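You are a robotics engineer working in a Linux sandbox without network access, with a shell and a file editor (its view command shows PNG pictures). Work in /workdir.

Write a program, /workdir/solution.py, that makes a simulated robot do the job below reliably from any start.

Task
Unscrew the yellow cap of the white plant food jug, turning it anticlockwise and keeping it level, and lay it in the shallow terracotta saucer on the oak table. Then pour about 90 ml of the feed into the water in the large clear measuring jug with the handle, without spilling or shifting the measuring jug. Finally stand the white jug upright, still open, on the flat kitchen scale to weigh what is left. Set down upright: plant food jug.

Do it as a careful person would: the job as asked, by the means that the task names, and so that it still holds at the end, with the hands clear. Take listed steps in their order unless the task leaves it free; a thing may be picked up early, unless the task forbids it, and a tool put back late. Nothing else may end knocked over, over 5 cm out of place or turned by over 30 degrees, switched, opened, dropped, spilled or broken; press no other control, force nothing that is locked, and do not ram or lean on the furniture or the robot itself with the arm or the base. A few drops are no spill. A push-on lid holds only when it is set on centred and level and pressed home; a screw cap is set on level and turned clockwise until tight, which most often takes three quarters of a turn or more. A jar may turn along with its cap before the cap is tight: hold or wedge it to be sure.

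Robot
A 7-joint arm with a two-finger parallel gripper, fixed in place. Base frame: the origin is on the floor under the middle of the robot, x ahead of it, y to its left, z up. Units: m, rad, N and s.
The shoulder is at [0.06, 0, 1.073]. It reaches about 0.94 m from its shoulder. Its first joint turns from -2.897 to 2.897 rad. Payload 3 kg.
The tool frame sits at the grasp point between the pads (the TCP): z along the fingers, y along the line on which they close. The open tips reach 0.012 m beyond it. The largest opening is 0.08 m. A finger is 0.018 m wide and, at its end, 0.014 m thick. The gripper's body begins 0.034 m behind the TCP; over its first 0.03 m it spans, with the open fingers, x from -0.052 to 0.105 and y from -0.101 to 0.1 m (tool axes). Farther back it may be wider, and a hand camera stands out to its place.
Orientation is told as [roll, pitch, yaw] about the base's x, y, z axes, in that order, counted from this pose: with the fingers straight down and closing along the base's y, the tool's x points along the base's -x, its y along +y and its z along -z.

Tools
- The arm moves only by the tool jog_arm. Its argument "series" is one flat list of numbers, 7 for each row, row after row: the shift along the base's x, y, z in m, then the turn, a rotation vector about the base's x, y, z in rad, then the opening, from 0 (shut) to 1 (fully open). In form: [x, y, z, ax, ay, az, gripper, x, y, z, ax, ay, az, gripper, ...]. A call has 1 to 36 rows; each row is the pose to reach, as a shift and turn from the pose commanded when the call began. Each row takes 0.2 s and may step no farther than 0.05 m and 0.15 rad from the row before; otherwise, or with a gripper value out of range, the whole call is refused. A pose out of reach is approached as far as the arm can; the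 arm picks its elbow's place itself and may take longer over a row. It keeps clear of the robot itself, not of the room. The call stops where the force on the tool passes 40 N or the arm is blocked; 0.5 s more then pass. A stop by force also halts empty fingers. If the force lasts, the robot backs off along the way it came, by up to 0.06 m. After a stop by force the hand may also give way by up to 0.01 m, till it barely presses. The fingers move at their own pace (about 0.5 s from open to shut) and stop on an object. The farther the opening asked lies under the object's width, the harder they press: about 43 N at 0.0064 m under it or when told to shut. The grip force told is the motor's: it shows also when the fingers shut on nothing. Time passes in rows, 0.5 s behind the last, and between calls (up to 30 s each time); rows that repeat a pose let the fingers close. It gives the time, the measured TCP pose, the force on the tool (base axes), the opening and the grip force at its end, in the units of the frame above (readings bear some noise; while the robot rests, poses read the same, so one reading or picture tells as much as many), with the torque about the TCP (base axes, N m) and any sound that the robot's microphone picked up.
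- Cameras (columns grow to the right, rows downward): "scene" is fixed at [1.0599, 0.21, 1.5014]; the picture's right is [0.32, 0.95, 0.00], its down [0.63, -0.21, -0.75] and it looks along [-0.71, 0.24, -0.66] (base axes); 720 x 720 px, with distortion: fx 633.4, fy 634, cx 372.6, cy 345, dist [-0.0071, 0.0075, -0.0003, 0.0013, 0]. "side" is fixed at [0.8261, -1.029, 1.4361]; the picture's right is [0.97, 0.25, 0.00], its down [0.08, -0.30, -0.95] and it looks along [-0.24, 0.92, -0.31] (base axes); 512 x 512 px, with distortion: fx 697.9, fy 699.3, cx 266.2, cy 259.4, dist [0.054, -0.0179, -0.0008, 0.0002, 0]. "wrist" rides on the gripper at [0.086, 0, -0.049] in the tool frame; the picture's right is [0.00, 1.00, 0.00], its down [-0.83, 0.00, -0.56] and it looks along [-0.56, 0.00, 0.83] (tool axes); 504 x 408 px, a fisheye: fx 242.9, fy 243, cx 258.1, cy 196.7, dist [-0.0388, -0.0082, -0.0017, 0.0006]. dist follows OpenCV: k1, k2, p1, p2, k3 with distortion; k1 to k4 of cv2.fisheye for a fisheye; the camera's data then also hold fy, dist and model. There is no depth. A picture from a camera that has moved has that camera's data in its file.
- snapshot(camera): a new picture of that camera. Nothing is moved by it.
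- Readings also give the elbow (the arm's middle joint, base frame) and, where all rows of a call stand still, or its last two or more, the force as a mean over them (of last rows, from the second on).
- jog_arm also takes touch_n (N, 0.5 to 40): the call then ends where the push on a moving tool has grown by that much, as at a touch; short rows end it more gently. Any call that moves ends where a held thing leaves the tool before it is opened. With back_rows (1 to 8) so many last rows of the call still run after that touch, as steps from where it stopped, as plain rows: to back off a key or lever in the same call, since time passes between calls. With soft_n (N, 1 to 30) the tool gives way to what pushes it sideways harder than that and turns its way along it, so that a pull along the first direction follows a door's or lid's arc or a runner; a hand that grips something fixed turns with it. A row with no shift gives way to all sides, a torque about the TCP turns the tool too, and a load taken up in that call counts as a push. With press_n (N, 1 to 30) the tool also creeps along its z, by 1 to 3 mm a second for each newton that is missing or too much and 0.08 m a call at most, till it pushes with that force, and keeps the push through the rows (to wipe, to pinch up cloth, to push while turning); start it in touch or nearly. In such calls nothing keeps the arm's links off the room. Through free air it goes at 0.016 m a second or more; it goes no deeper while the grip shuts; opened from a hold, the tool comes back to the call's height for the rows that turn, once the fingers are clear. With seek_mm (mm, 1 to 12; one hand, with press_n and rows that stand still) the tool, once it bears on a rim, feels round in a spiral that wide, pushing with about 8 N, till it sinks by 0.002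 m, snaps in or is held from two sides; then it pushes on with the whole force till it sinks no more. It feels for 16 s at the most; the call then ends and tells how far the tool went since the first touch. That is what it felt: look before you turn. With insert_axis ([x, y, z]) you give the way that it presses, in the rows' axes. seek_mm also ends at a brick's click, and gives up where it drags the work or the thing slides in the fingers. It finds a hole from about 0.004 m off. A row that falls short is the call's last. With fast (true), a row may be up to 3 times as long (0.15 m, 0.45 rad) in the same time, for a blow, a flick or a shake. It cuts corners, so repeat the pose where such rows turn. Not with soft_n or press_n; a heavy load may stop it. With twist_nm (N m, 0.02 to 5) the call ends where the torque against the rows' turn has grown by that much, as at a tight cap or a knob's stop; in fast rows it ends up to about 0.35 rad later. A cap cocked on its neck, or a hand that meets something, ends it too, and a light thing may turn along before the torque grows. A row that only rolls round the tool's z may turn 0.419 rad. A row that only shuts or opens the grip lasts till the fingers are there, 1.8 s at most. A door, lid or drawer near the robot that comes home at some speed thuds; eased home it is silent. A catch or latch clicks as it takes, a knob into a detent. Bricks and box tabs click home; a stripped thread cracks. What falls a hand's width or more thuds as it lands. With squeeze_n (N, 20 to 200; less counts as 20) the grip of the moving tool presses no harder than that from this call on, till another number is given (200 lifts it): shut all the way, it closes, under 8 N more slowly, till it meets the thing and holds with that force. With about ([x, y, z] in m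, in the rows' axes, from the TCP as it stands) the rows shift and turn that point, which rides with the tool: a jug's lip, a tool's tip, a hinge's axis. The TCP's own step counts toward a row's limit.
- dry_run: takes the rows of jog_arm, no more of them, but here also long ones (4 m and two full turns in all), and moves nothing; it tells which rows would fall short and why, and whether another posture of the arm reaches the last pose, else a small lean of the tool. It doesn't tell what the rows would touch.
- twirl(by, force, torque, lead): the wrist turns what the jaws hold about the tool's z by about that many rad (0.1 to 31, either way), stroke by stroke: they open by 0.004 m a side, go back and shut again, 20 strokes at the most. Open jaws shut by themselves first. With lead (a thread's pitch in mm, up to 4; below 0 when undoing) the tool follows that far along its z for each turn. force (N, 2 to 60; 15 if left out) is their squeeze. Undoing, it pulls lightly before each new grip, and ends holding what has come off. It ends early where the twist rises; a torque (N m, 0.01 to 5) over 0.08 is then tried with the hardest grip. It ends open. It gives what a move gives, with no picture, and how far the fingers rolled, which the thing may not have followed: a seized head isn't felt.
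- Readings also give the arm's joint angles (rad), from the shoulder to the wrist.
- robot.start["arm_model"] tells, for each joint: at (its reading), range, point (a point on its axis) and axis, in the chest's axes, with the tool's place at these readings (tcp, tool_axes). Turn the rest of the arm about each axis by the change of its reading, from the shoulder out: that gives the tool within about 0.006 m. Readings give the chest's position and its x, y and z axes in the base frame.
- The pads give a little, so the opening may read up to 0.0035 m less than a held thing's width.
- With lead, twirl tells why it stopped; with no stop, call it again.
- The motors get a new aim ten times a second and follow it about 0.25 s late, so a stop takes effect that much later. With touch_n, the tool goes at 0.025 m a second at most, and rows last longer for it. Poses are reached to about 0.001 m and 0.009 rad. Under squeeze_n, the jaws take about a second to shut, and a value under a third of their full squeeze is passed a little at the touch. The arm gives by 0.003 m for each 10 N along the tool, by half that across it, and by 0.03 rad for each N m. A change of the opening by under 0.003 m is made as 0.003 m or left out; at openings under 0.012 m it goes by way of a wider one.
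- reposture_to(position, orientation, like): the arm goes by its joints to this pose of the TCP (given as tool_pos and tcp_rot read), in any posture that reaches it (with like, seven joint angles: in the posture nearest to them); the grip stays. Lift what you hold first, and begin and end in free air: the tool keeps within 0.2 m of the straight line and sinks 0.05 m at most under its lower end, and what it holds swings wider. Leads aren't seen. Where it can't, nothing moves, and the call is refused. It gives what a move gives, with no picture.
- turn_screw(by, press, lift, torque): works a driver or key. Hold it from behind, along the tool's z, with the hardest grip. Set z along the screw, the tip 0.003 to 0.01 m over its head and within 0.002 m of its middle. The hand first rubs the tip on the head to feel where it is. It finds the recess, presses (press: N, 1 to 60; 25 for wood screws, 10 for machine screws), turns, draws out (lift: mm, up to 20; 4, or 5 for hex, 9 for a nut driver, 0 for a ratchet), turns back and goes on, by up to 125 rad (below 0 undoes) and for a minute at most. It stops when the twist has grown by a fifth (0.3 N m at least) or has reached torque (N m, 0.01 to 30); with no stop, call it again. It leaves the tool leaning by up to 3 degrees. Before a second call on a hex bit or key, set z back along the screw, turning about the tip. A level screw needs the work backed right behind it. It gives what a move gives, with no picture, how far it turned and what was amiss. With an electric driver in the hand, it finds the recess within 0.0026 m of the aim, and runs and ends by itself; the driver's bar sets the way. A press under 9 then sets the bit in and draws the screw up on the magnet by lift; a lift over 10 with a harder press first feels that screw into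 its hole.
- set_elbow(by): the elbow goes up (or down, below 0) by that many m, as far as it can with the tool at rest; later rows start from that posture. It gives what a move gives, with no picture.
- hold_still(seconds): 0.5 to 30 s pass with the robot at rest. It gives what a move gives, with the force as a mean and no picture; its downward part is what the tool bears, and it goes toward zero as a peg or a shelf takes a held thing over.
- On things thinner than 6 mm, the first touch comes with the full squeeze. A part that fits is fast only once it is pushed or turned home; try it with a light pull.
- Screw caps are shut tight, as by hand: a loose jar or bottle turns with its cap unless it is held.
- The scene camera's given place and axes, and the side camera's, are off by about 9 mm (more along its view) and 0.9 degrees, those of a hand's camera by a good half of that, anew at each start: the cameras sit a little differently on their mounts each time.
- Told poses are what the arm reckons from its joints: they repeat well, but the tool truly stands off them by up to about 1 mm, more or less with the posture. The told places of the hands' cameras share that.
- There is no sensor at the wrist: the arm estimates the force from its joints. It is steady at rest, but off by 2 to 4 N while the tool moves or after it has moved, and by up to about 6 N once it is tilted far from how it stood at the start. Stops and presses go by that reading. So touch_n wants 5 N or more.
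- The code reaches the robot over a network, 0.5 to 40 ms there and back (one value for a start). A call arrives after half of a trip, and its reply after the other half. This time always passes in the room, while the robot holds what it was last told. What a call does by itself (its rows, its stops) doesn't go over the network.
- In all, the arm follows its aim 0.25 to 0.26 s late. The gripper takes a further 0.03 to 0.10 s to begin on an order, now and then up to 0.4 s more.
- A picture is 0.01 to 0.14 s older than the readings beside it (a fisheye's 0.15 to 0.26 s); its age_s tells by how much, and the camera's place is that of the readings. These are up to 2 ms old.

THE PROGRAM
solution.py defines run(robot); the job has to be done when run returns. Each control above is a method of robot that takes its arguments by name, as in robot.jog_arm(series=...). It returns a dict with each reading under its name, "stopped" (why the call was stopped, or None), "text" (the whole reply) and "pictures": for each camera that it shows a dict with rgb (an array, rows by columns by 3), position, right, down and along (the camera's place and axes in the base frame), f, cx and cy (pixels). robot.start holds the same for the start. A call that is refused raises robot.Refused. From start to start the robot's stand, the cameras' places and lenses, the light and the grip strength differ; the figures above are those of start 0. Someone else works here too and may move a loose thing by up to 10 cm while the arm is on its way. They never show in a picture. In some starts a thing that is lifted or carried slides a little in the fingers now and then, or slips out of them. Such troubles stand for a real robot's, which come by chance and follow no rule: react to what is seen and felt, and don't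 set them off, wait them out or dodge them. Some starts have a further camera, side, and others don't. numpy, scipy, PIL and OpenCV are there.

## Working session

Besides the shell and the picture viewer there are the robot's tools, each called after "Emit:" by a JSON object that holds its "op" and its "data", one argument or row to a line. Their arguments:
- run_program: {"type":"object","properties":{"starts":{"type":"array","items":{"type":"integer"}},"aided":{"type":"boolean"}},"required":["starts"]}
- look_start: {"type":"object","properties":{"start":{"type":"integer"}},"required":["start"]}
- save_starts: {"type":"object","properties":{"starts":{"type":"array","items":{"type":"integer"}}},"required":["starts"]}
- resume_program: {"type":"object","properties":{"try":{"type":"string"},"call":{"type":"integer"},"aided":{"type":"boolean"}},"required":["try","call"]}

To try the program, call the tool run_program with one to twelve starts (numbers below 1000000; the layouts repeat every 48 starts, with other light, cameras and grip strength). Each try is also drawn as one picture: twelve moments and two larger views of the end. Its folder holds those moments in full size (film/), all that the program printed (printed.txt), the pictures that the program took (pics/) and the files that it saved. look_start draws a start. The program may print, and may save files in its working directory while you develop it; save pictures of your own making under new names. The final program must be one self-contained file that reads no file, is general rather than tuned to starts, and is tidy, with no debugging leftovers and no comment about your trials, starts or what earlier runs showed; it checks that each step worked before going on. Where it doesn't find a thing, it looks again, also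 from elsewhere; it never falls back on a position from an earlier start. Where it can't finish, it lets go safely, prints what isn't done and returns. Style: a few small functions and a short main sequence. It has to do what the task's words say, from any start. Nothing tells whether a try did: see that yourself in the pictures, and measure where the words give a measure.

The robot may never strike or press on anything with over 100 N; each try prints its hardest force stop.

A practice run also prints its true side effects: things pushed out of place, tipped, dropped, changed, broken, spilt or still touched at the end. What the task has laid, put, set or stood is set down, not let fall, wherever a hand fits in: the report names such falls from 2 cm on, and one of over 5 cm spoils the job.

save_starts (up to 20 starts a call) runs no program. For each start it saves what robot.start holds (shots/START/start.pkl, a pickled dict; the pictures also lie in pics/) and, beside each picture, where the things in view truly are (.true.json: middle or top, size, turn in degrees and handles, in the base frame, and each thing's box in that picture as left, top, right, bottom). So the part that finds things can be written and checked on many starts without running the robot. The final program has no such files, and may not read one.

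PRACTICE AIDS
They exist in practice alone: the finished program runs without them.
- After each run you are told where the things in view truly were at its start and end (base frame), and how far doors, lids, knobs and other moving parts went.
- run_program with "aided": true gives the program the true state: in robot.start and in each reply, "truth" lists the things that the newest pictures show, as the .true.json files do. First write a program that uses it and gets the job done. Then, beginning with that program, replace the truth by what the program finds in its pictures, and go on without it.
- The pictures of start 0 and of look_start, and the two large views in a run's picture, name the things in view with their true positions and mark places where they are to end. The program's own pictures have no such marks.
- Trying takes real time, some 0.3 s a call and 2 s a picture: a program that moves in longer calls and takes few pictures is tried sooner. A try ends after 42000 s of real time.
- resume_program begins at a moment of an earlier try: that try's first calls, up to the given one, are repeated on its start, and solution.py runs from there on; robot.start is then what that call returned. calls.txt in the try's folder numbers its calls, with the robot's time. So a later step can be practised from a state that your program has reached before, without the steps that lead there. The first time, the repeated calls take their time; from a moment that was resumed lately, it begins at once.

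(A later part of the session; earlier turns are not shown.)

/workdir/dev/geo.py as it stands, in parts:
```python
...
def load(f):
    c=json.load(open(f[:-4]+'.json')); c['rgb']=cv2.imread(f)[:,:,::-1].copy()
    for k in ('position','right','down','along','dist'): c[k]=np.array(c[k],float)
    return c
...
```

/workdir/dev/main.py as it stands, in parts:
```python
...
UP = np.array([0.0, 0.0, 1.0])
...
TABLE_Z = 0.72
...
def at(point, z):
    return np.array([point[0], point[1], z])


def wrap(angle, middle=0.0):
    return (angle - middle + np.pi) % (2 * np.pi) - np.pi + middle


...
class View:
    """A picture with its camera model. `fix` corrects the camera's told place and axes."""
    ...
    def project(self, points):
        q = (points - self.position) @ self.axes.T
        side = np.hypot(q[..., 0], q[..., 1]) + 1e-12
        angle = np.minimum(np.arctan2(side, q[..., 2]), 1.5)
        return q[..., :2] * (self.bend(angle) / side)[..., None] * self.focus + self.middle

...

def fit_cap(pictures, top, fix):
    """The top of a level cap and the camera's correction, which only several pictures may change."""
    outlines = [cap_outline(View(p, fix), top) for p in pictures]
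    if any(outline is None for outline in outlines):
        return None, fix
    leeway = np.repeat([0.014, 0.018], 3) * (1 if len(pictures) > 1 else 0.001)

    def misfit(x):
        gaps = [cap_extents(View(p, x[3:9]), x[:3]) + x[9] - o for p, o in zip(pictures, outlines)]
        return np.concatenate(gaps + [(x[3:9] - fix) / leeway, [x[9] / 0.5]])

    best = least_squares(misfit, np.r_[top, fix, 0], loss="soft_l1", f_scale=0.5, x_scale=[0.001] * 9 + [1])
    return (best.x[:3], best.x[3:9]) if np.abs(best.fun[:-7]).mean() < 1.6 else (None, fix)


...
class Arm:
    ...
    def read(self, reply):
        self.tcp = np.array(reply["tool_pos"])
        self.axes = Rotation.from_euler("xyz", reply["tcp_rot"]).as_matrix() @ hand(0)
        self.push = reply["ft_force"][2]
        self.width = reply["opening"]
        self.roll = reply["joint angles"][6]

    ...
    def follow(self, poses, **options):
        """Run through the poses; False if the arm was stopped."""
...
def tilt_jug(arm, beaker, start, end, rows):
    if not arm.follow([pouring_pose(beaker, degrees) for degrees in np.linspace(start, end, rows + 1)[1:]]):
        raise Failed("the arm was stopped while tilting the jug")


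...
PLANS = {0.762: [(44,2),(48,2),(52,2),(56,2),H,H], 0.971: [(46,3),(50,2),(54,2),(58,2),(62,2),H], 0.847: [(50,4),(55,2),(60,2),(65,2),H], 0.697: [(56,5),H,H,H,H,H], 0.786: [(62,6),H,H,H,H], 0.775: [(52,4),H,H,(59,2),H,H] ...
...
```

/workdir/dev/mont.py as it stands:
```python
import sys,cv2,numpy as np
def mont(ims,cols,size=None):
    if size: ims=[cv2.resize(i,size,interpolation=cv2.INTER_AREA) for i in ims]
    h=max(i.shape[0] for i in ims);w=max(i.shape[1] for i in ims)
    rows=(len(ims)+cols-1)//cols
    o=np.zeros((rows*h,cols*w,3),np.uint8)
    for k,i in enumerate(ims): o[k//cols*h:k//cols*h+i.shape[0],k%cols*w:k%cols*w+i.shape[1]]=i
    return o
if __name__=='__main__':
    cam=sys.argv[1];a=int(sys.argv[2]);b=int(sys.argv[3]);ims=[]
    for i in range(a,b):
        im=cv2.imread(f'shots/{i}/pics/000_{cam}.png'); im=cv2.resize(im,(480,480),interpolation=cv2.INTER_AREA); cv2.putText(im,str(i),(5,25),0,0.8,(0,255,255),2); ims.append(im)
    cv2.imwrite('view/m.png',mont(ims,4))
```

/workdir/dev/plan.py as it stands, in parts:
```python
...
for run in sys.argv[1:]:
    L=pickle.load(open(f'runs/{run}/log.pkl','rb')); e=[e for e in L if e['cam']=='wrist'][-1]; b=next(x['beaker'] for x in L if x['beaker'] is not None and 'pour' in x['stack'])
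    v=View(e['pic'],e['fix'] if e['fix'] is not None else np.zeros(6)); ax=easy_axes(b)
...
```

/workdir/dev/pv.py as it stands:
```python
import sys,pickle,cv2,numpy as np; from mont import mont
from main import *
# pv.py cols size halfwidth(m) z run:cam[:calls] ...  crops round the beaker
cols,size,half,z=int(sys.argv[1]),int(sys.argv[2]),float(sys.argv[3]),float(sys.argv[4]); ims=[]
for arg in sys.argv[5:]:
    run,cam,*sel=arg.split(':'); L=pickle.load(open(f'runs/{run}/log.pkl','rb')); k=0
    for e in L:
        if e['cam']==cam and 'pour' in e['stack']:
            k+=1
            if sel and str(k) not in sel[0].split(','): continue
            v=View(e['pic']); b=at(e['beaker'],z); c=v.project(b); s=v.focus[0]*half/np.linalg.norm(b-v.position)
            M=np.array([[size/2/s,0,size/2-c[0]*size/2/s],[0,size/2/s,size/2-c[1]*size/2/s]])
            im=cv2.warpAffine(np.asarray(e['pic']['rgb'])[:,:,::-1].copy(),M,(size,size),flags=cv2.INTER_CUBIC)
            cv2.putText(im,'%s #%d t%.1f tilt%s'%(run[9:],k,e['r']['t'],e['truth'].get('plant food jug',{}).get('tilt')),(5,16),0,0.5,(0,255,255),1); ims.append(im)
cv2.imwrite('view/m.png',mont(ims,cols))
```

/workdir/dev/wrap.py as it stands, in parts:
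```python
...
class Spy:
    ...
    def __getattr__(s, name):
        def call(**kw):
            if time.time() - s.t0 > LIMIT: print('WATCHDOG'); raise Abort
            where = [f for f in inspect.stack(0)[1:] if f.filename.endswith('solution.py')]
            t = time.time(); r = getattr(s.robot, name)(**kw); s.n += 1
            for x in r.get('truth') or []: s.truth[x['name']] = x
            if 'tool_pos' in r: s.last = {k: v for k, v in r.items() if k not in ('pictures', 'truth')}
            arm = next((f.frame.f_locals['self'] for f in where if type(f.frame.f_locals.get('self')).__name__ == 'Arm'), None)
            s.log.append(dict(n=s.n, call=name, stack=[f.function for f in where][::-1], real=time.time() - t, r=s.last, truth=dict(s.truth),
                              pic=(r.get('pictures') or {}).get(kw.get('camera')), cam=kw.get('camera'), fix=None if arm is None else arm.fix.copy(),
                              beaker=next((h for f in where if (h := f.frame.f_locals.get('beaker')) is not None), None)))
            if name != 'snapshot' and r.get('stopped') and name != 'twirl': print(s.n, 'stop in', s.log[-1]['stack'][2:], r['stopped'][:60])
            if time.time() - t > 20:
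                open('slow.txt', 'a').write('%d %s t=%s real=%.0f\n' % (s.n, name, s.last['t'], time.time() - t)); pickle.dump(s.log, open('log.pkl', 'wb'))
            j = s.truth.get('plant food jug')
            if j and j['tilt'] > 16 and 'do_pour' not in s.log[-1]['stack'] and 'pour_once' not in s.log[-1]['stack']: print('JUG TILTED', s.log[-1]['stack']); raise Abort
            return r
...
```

View /workdir/view/m.png

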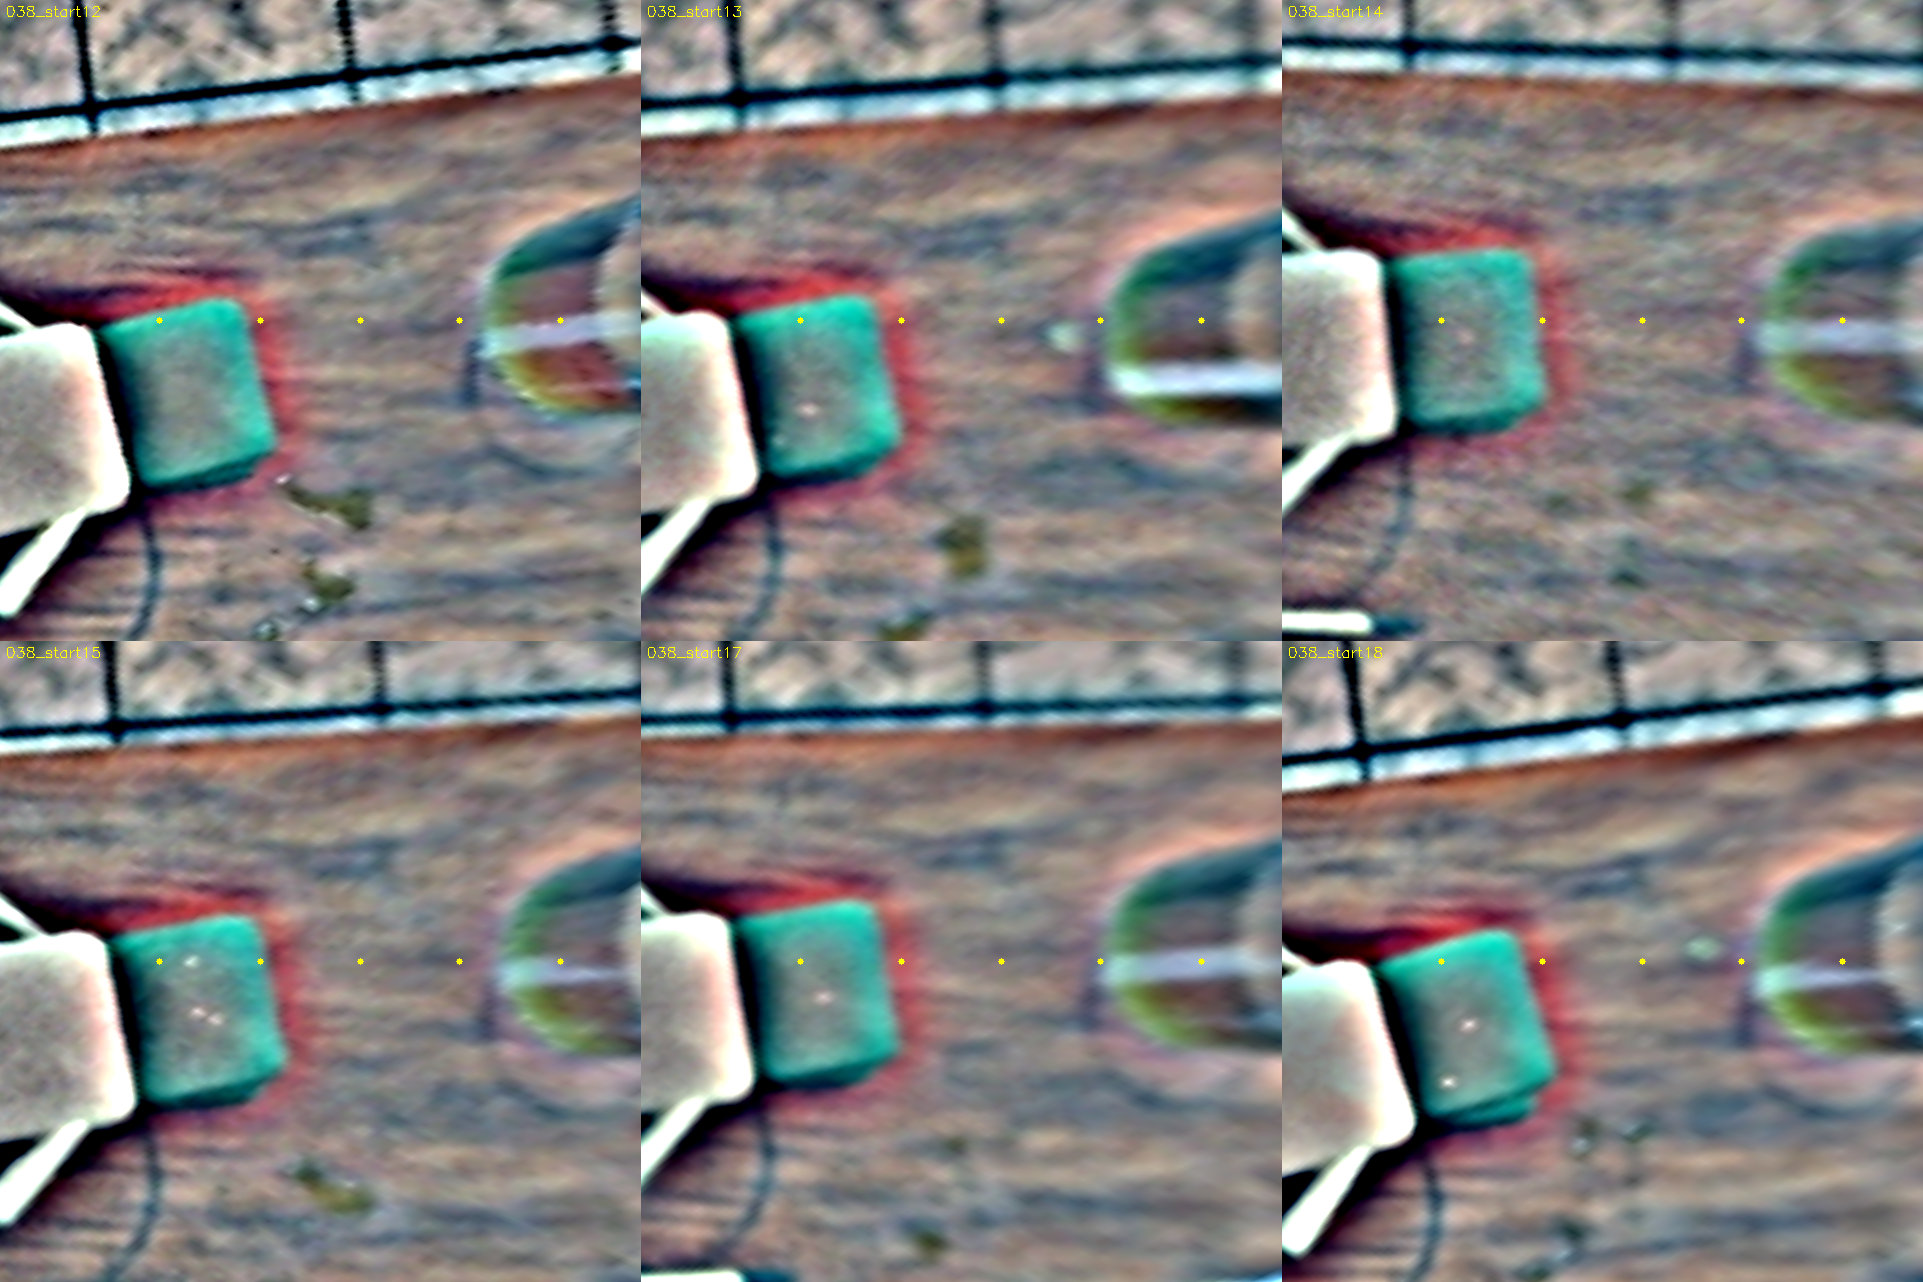

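View /workdir/runs/038_start13/film.png

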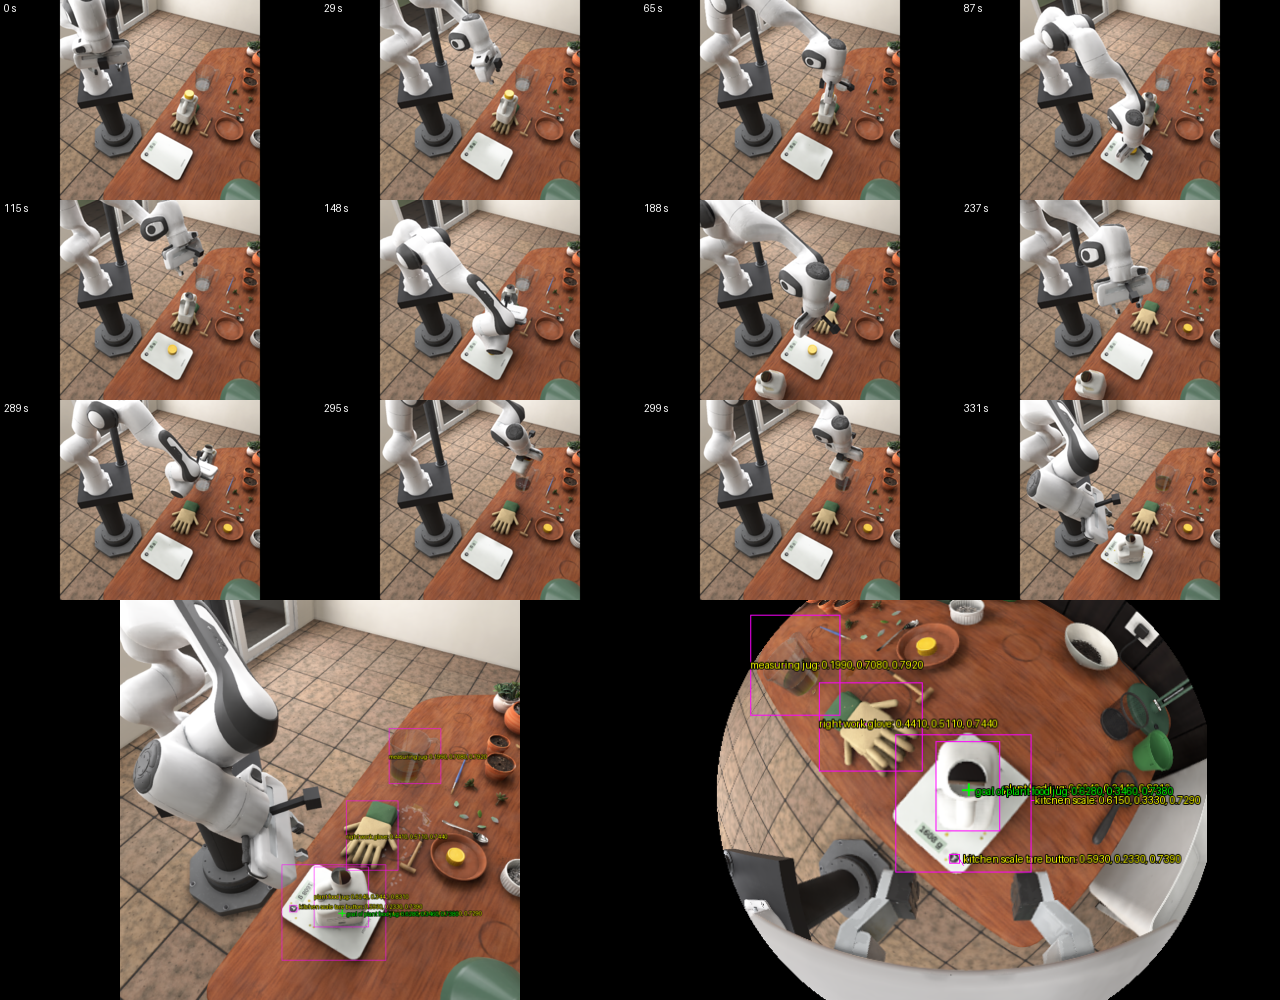

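```bash
cd /workdir; export PYTHONPATH=$PYTHONPATH:dev; cat > dev/fd.py <<'E'
import sys,glob,pickle,cv2,numpy as np; from mont import mont
from main import *
ims=[]
for run in sys.argv[1:]:
    fs=sorted(glob.glob(f'runs/{run}/film/*.png')); a=cv2.imread(fs[-1]).astype(np.float32); b0=cv2.imread(fs[-5]).astype(np.float32)
    L=pickle.load(open(f'runs/{run}/log.pkl','rb')); e=[e for e in L if e['cam']=='scene'][0]; v=View(e['pic']); b=e['beaker']
    c=v.project(at(b,TABLE_Z)+[0.2,-0.15,0])*a.shape[0]/720; s=v.focus[0]*0.27/np.linalg.norm(b-v.position)*a.shape[0]/720*1.2; size=640
    M=np.array([[size/2/s,0,size/2-c[0]*size/2/s],[0,size/2/s,size/2-c[1]*size/2/s]])
    for im in (a,np.clip(128+3*(a-b0),0,255)):
        im=cv2.warpAffine(im.astype(np.uint8),M,(size,size),flags=cv2.INTER_CUBIC); cv2.putText(im,run,(5,16),0,0.5,(0,255,255),1); ims.append(im)
cv2.imwrite('view/m.png',mont(ims[::2]+ims[1::2],len(ims)//2))
E
python dev/fd.py 038_start{13,14,17}
```

```text
(no output)
```

View /workdir/view/m.png

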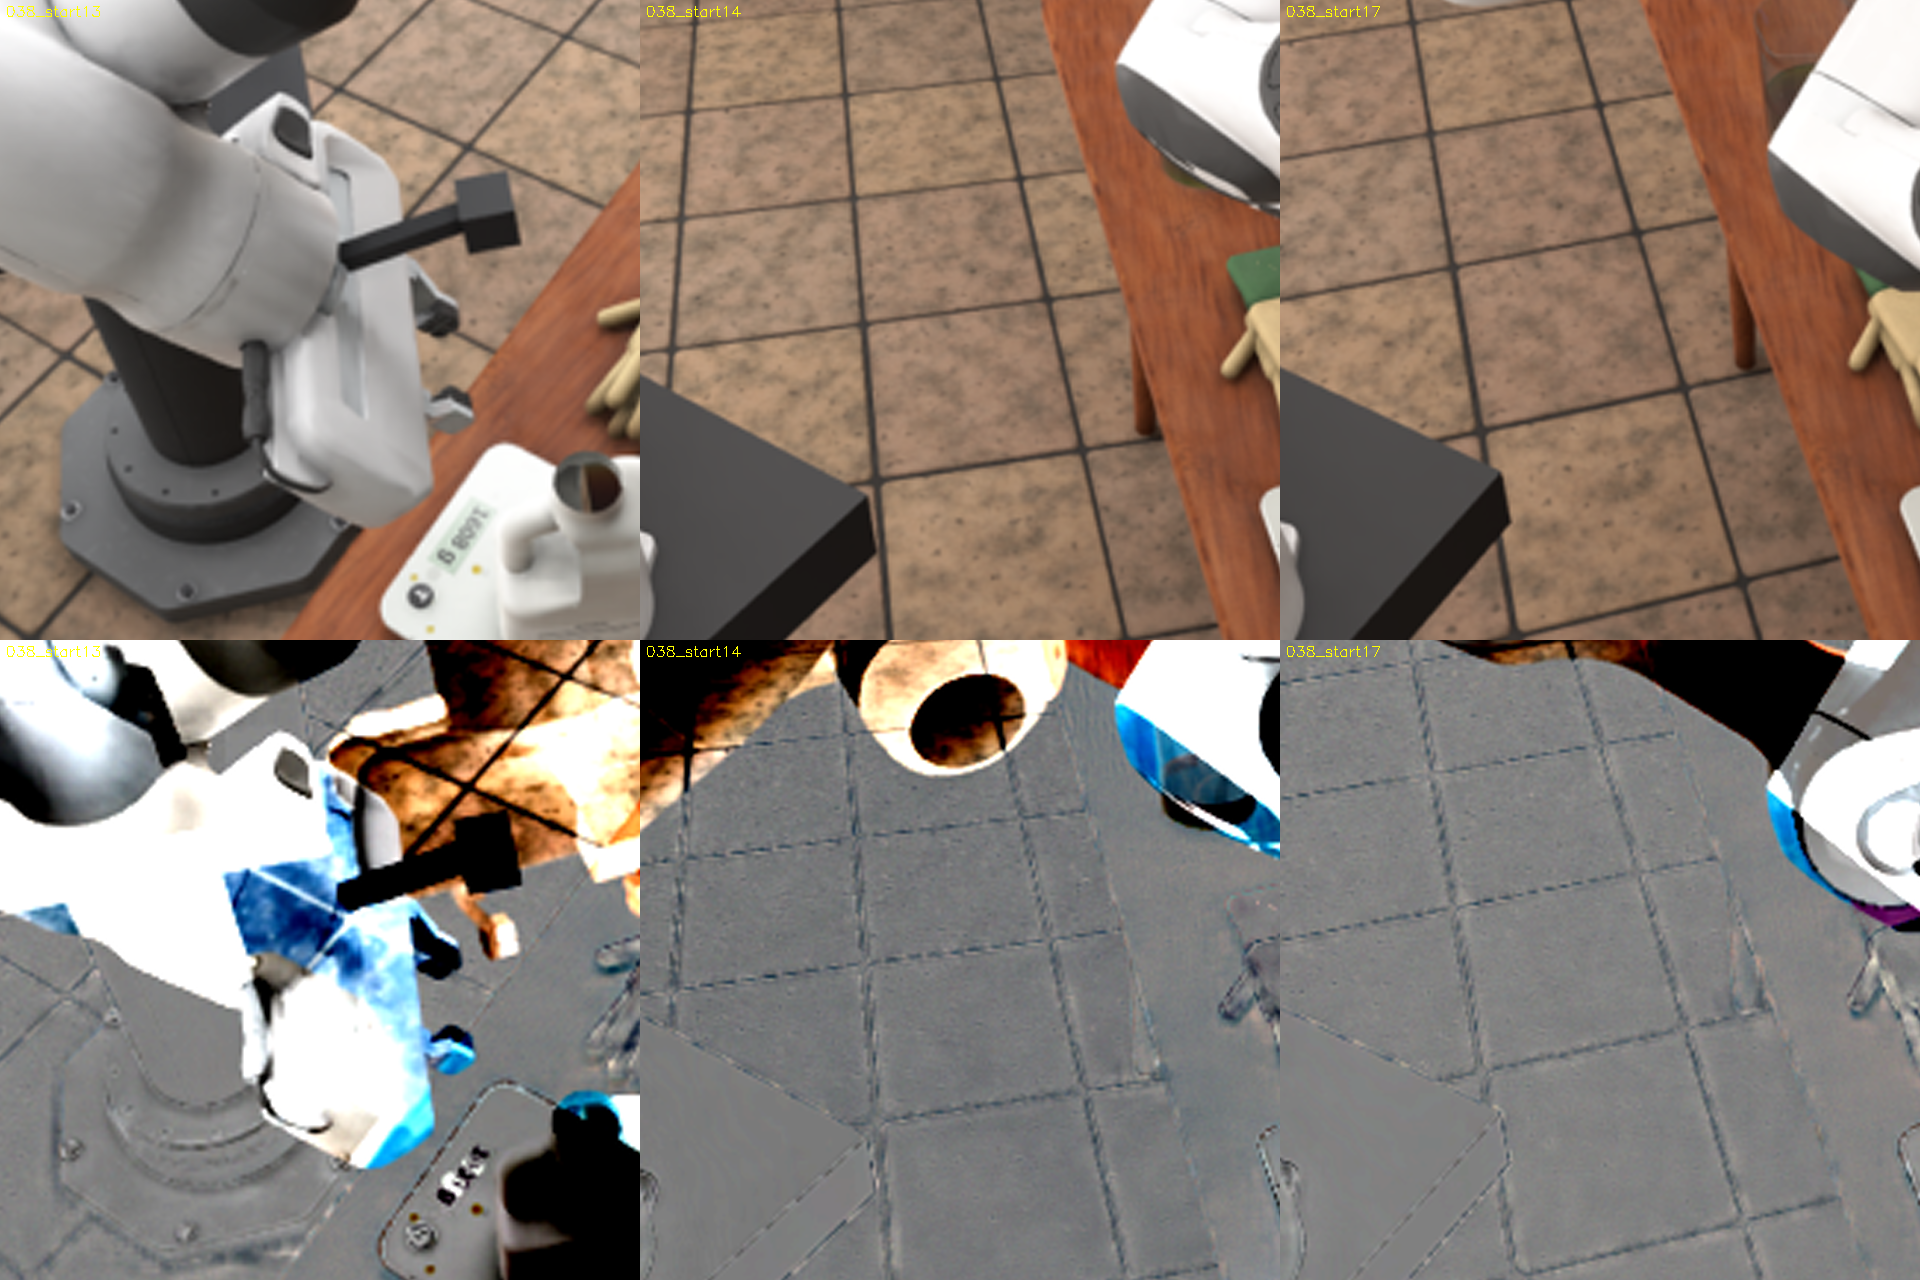

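```bash
cd /workdir; export PYTHONPATH=$PYTHONPATH:dev; python - <<'E'
import glob,cv2,numpy as np
from mont import mont
ims=[]
for r in (13,15,18):
    fs=sorted(glob.glob(f'runs/038_start{r}/film/*.png')); a=cv2.imread(fs[-1]); print(a.shape)
    h,w=a.shape[:2]; x0=(w-h)//2
    ims.append(a)
cv2.imwrite('view/m.png',cv2.resize(ims[0][int(h*.3):,x0+int(h*.35):x0+h],None,fx=3,fy=3,interpolation=cv2.INTER_CUBIC))
E
```

```text
(400, 640, 3)
(400, 640, 3)
(400, 640, 3)
```

View /workdir/view/m.png

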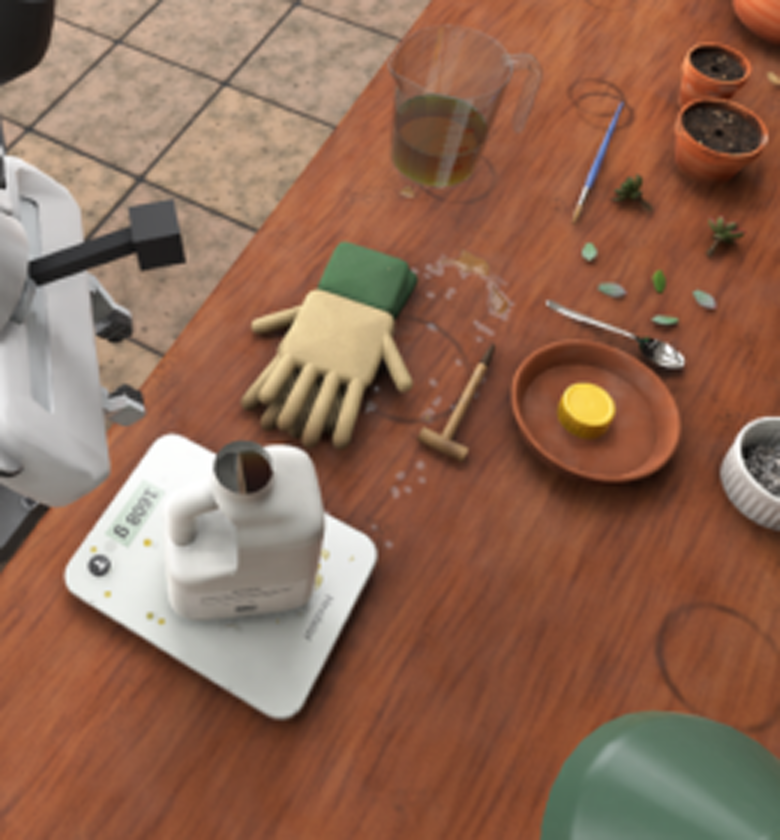

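```bash
cd /workdir; export PYTHONPATH=$PYTHONPATH:dev; python dev/pv.py 6 320 0.085 0.775 038_start13:side:2,3,4,6,10,11 038_start17:side:2,3,4,6,9,10 038_start13:scene:2,3,4,6,10,11  038_start14:scene:2,3,4,6,9,10 038_start15:scene:2,3,4,6,10,11 038_start18:scene:2,3,4,6,10,11; python - <<'E'
import pickle
for r in (12,13,14,18):
    L=pickle.load(open(f'runs/038_start{r}/log.pkl','rb')); i0=next(i for i,e in enumerate(L) if 'do_pour' in e['stack'])
    J=[e for e in L[i0-1:] if e['call']!='snapshot']
    print(r,[(b['stack'][-2][:4],round(b['real']/(b['r']['t']-a['r']['t']))) for a,b in zip(J,J[1:])][-22:])
E
```

```text
12 [('tilt', 142), ('tilt', 139), ('trav', 40), ('trav', 30), ('trav', 31), ('trav', 37), ('trav', 23), ('trav', 22), ('shif', 25), ('shif', 23), ('shif', 23), ('shif', 19), ('shif', 6), ('shif', 15), ('stan', 15), ('jaws', 2), ('shif', 2), ('shif', 1), ('shif', 6), ('trav', 4), ('trav', 1), ('trav', 1)]
13 [('pour', 180), ('tilt', 206), ('tilt', 141), ('trav', 29), ('trav', 37), ('trav', 32), ('trav', 34), ('trav', 34), ('trav', 34), ('shif', 36), ('shif', 31), ('shif', 32), ('shif', 36), ('shif', 25), ('stan', 28), ('jaws', 28), ('shif', 27), ('shif', 39), ('shif', 34), ('trav', 17), ('trav', 1), ('trav', 1)]
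14 [('tilt', 198), ('tilt', 145), ('trav', 32), ('trav', 34), ('trav', 30), ('trav', 25), ('trav', 17), ('trav', 11), ('trav', 13), ('shif', 12), ('shif', 15), ('shif', 12), ('shif', 14), ('shif', 12), ('stan', 10), ('jaws', 7), ('shif', 5), ('shif', 4), ('shif', 3), ('trav', 4), ('trav', 3), ('trav', 3)]
18 [('tilt', 183), ('tilt', 95), ('trav', 31), ('trav', 32), ('trav', 32), ('trav', 31), ('trav', 20), ('trav', 31), ('shif', 23), ('shif', 33), ('shif', 28), ('shif', 28), ('shif', 11), ('shif', 4), ('stan', 26), ('jaws', 7), ('shif', 8), ('shif', 7), ('shif', 7), ('trav', 5), ('trav', 1), ('trav', 1)]
```

View /workdir/view/m.png

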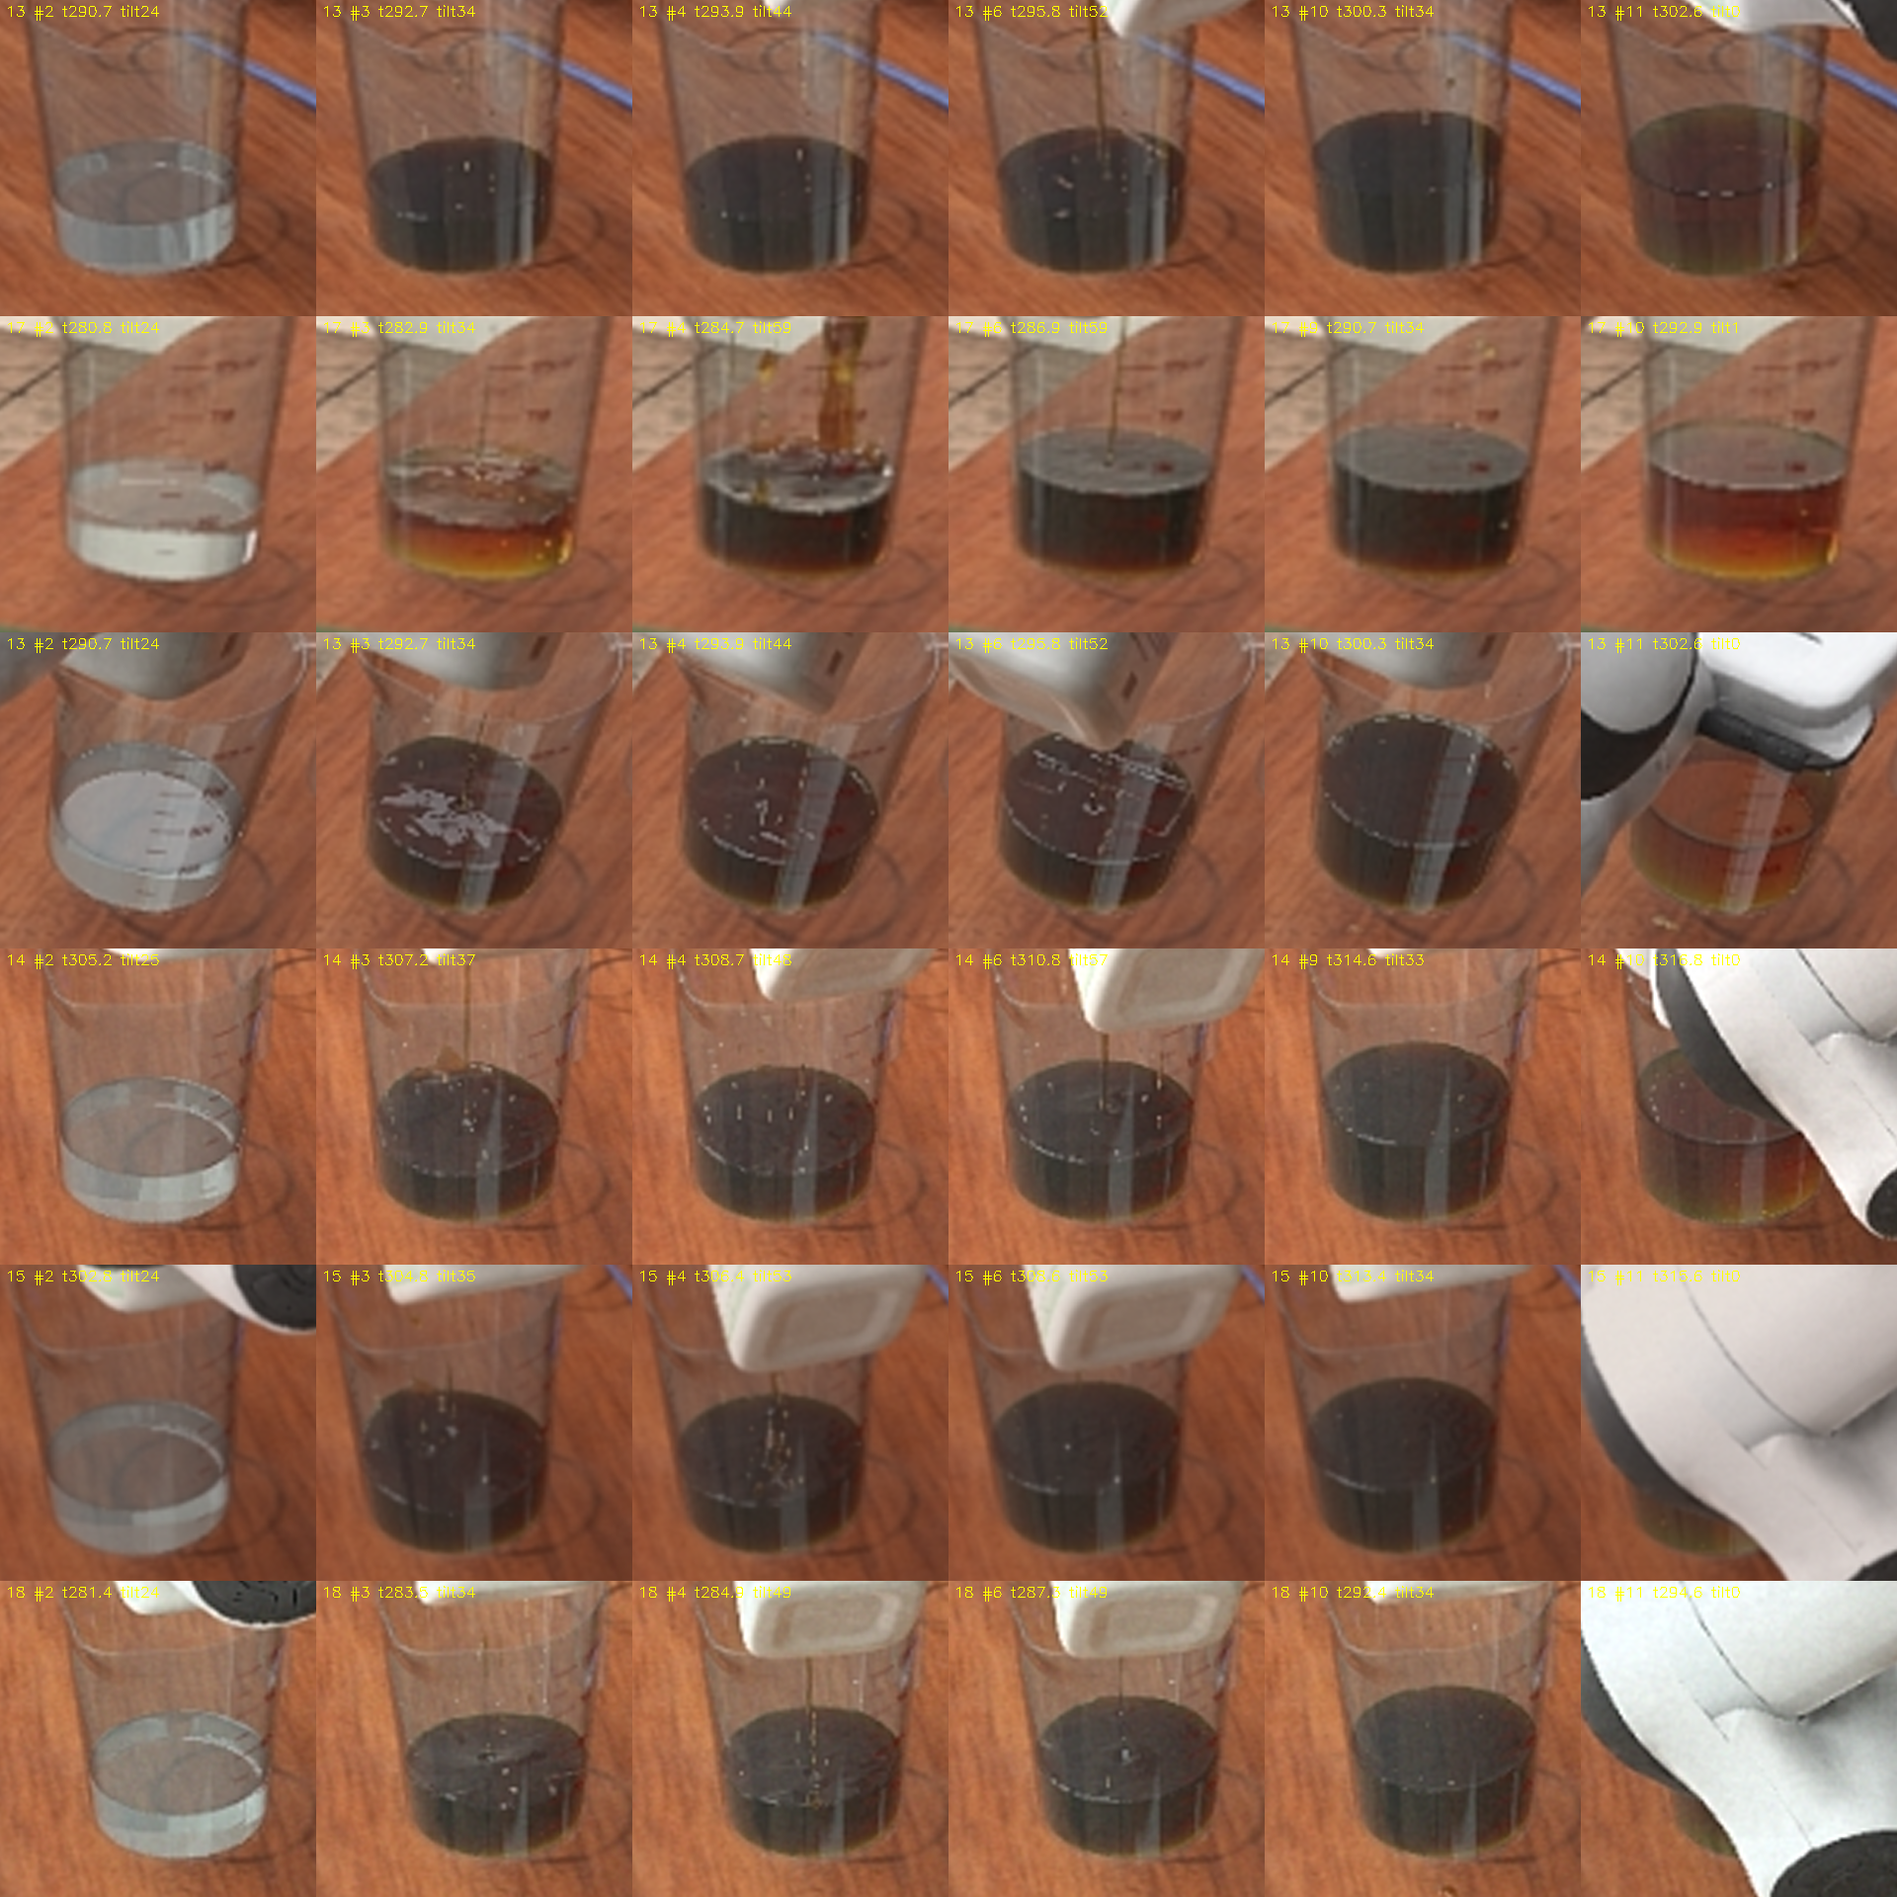

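```bash
cd /workdir; export PYTHONPATH=$PYTHONPATH:dev; cat > dev/exp.py <<'E'


# ---- experiment
def do_pour(arm, beaker):
    def shots():
        for camera in arm.robot.start["pictures"]:
            if camera != "wrist":
                arm.robot.snapshot(camera=camera)
    print(PLAN)
    tilt_jug(arm, beaker, -11, 14, 8)
    arm.rows_per_call = 9
    now = 14
    for step in PLAN.split():
        if step[0] == 'h':
            left = float(step[1:])
            while left > 0.01:
                arm.robot.hold_still(seconds=min(left, 2.0)); left -= 2.5
        elif step == 'shake':
            p, a = arm.aim
            arm.follow([(p + dz * UP, a) for dz in (0.015, 0.03, 0, 0, 0.015, 0.03, 0, 0)])
        elif step == 'END':
            shots(); raise Abort
        elif step[0] in 'SW':
            continue
        else:
            goal, rows = step.split('/')
            tilt_jug(arm, beaker, now, float(goal), int(rows)); now = float(goal)
        shots()

_withdraw = withdraw
def withdraw(arm):
    if arm.rows_per_call < 36:
        if 'SEND' in PLAN: raise Abort
        if 'WAIT' in PLAN:
            for _ in range(3): arm.robot.hold_still(seconds=2.0)
    _withdraw(arm)

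_locate = locate
def locate(arm, spot, near, name):
    found = _locate(arm, spot, near, name)
    if name == "measuring jug":
        for camera in arm.robot.start["pictures"]:
            if camera != "wrist":
                arm.robot.snapshot(camera=camera)
    return found

_run0 = run
def run(robot):
    global PLAN
    p = np.array(robot.start["pictures"]["scene"]["position"])
    PLAN = min(PLANS, key=lambda x: np.linalg.norm(p - x[0]))[1]
    _run0(robot)
E
cat > dev/mk.py <<'E'
import pickle,sys,numpy as np
def build(plans):
    P=[(np.round(pickle.load(open(f'shots/{n}/start.pkl','rb'))['pictures']['scene']['position'],4).tolist(),p) for n,p in plans.items()]
    d=min(np.linalg.norm(np.subtract(a[0],b[0])) for a in P for b in P if a is not b); print('min dist',d)
    open('solution.py','w').write(open('dev/main.py').read()+open('dev/exp.py').read()+'PLANS = '+repr(P)+'\n'+open('dev/wrap.py').read())
    print(list(plans))
E
python - <<'E'
from mk import build
P1='36/7 48/3 h0.5 h0.5 36/3 '; P2='49/7 h0.5 h0.5 h0.5 36/3 '
build({19:P1+'4/6 h10 -11/4 END',
20:P1+'4/6 h4.5 -11/4',
21:P1+'4/6 h12 -11/4',
22:P1+'4/6 h25 -11/4',
23:P1+'-11/8 h12',
24:P1+'h4.5 4/6 h7 -11/4 h4.5',
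25:P2+'4/6 h12 -11/4',
26:P2+'-11/8',
27:P1+'4/6 h12 -11/4 SEND',
28:P1+'4/6 h4.5 shake h2 shake h2 -11/4',
30:P2+'4/6 h7 -11/4 h7 WAIT',
31:'53/7 36/3 4/6 h12 -11/4'})
E
python -c "import solution"
```

```text
min dist 0.03655051299229609
[19, 20, 21, 22, 23, 24, 25, 26, 27, 28, 30, 31]
```

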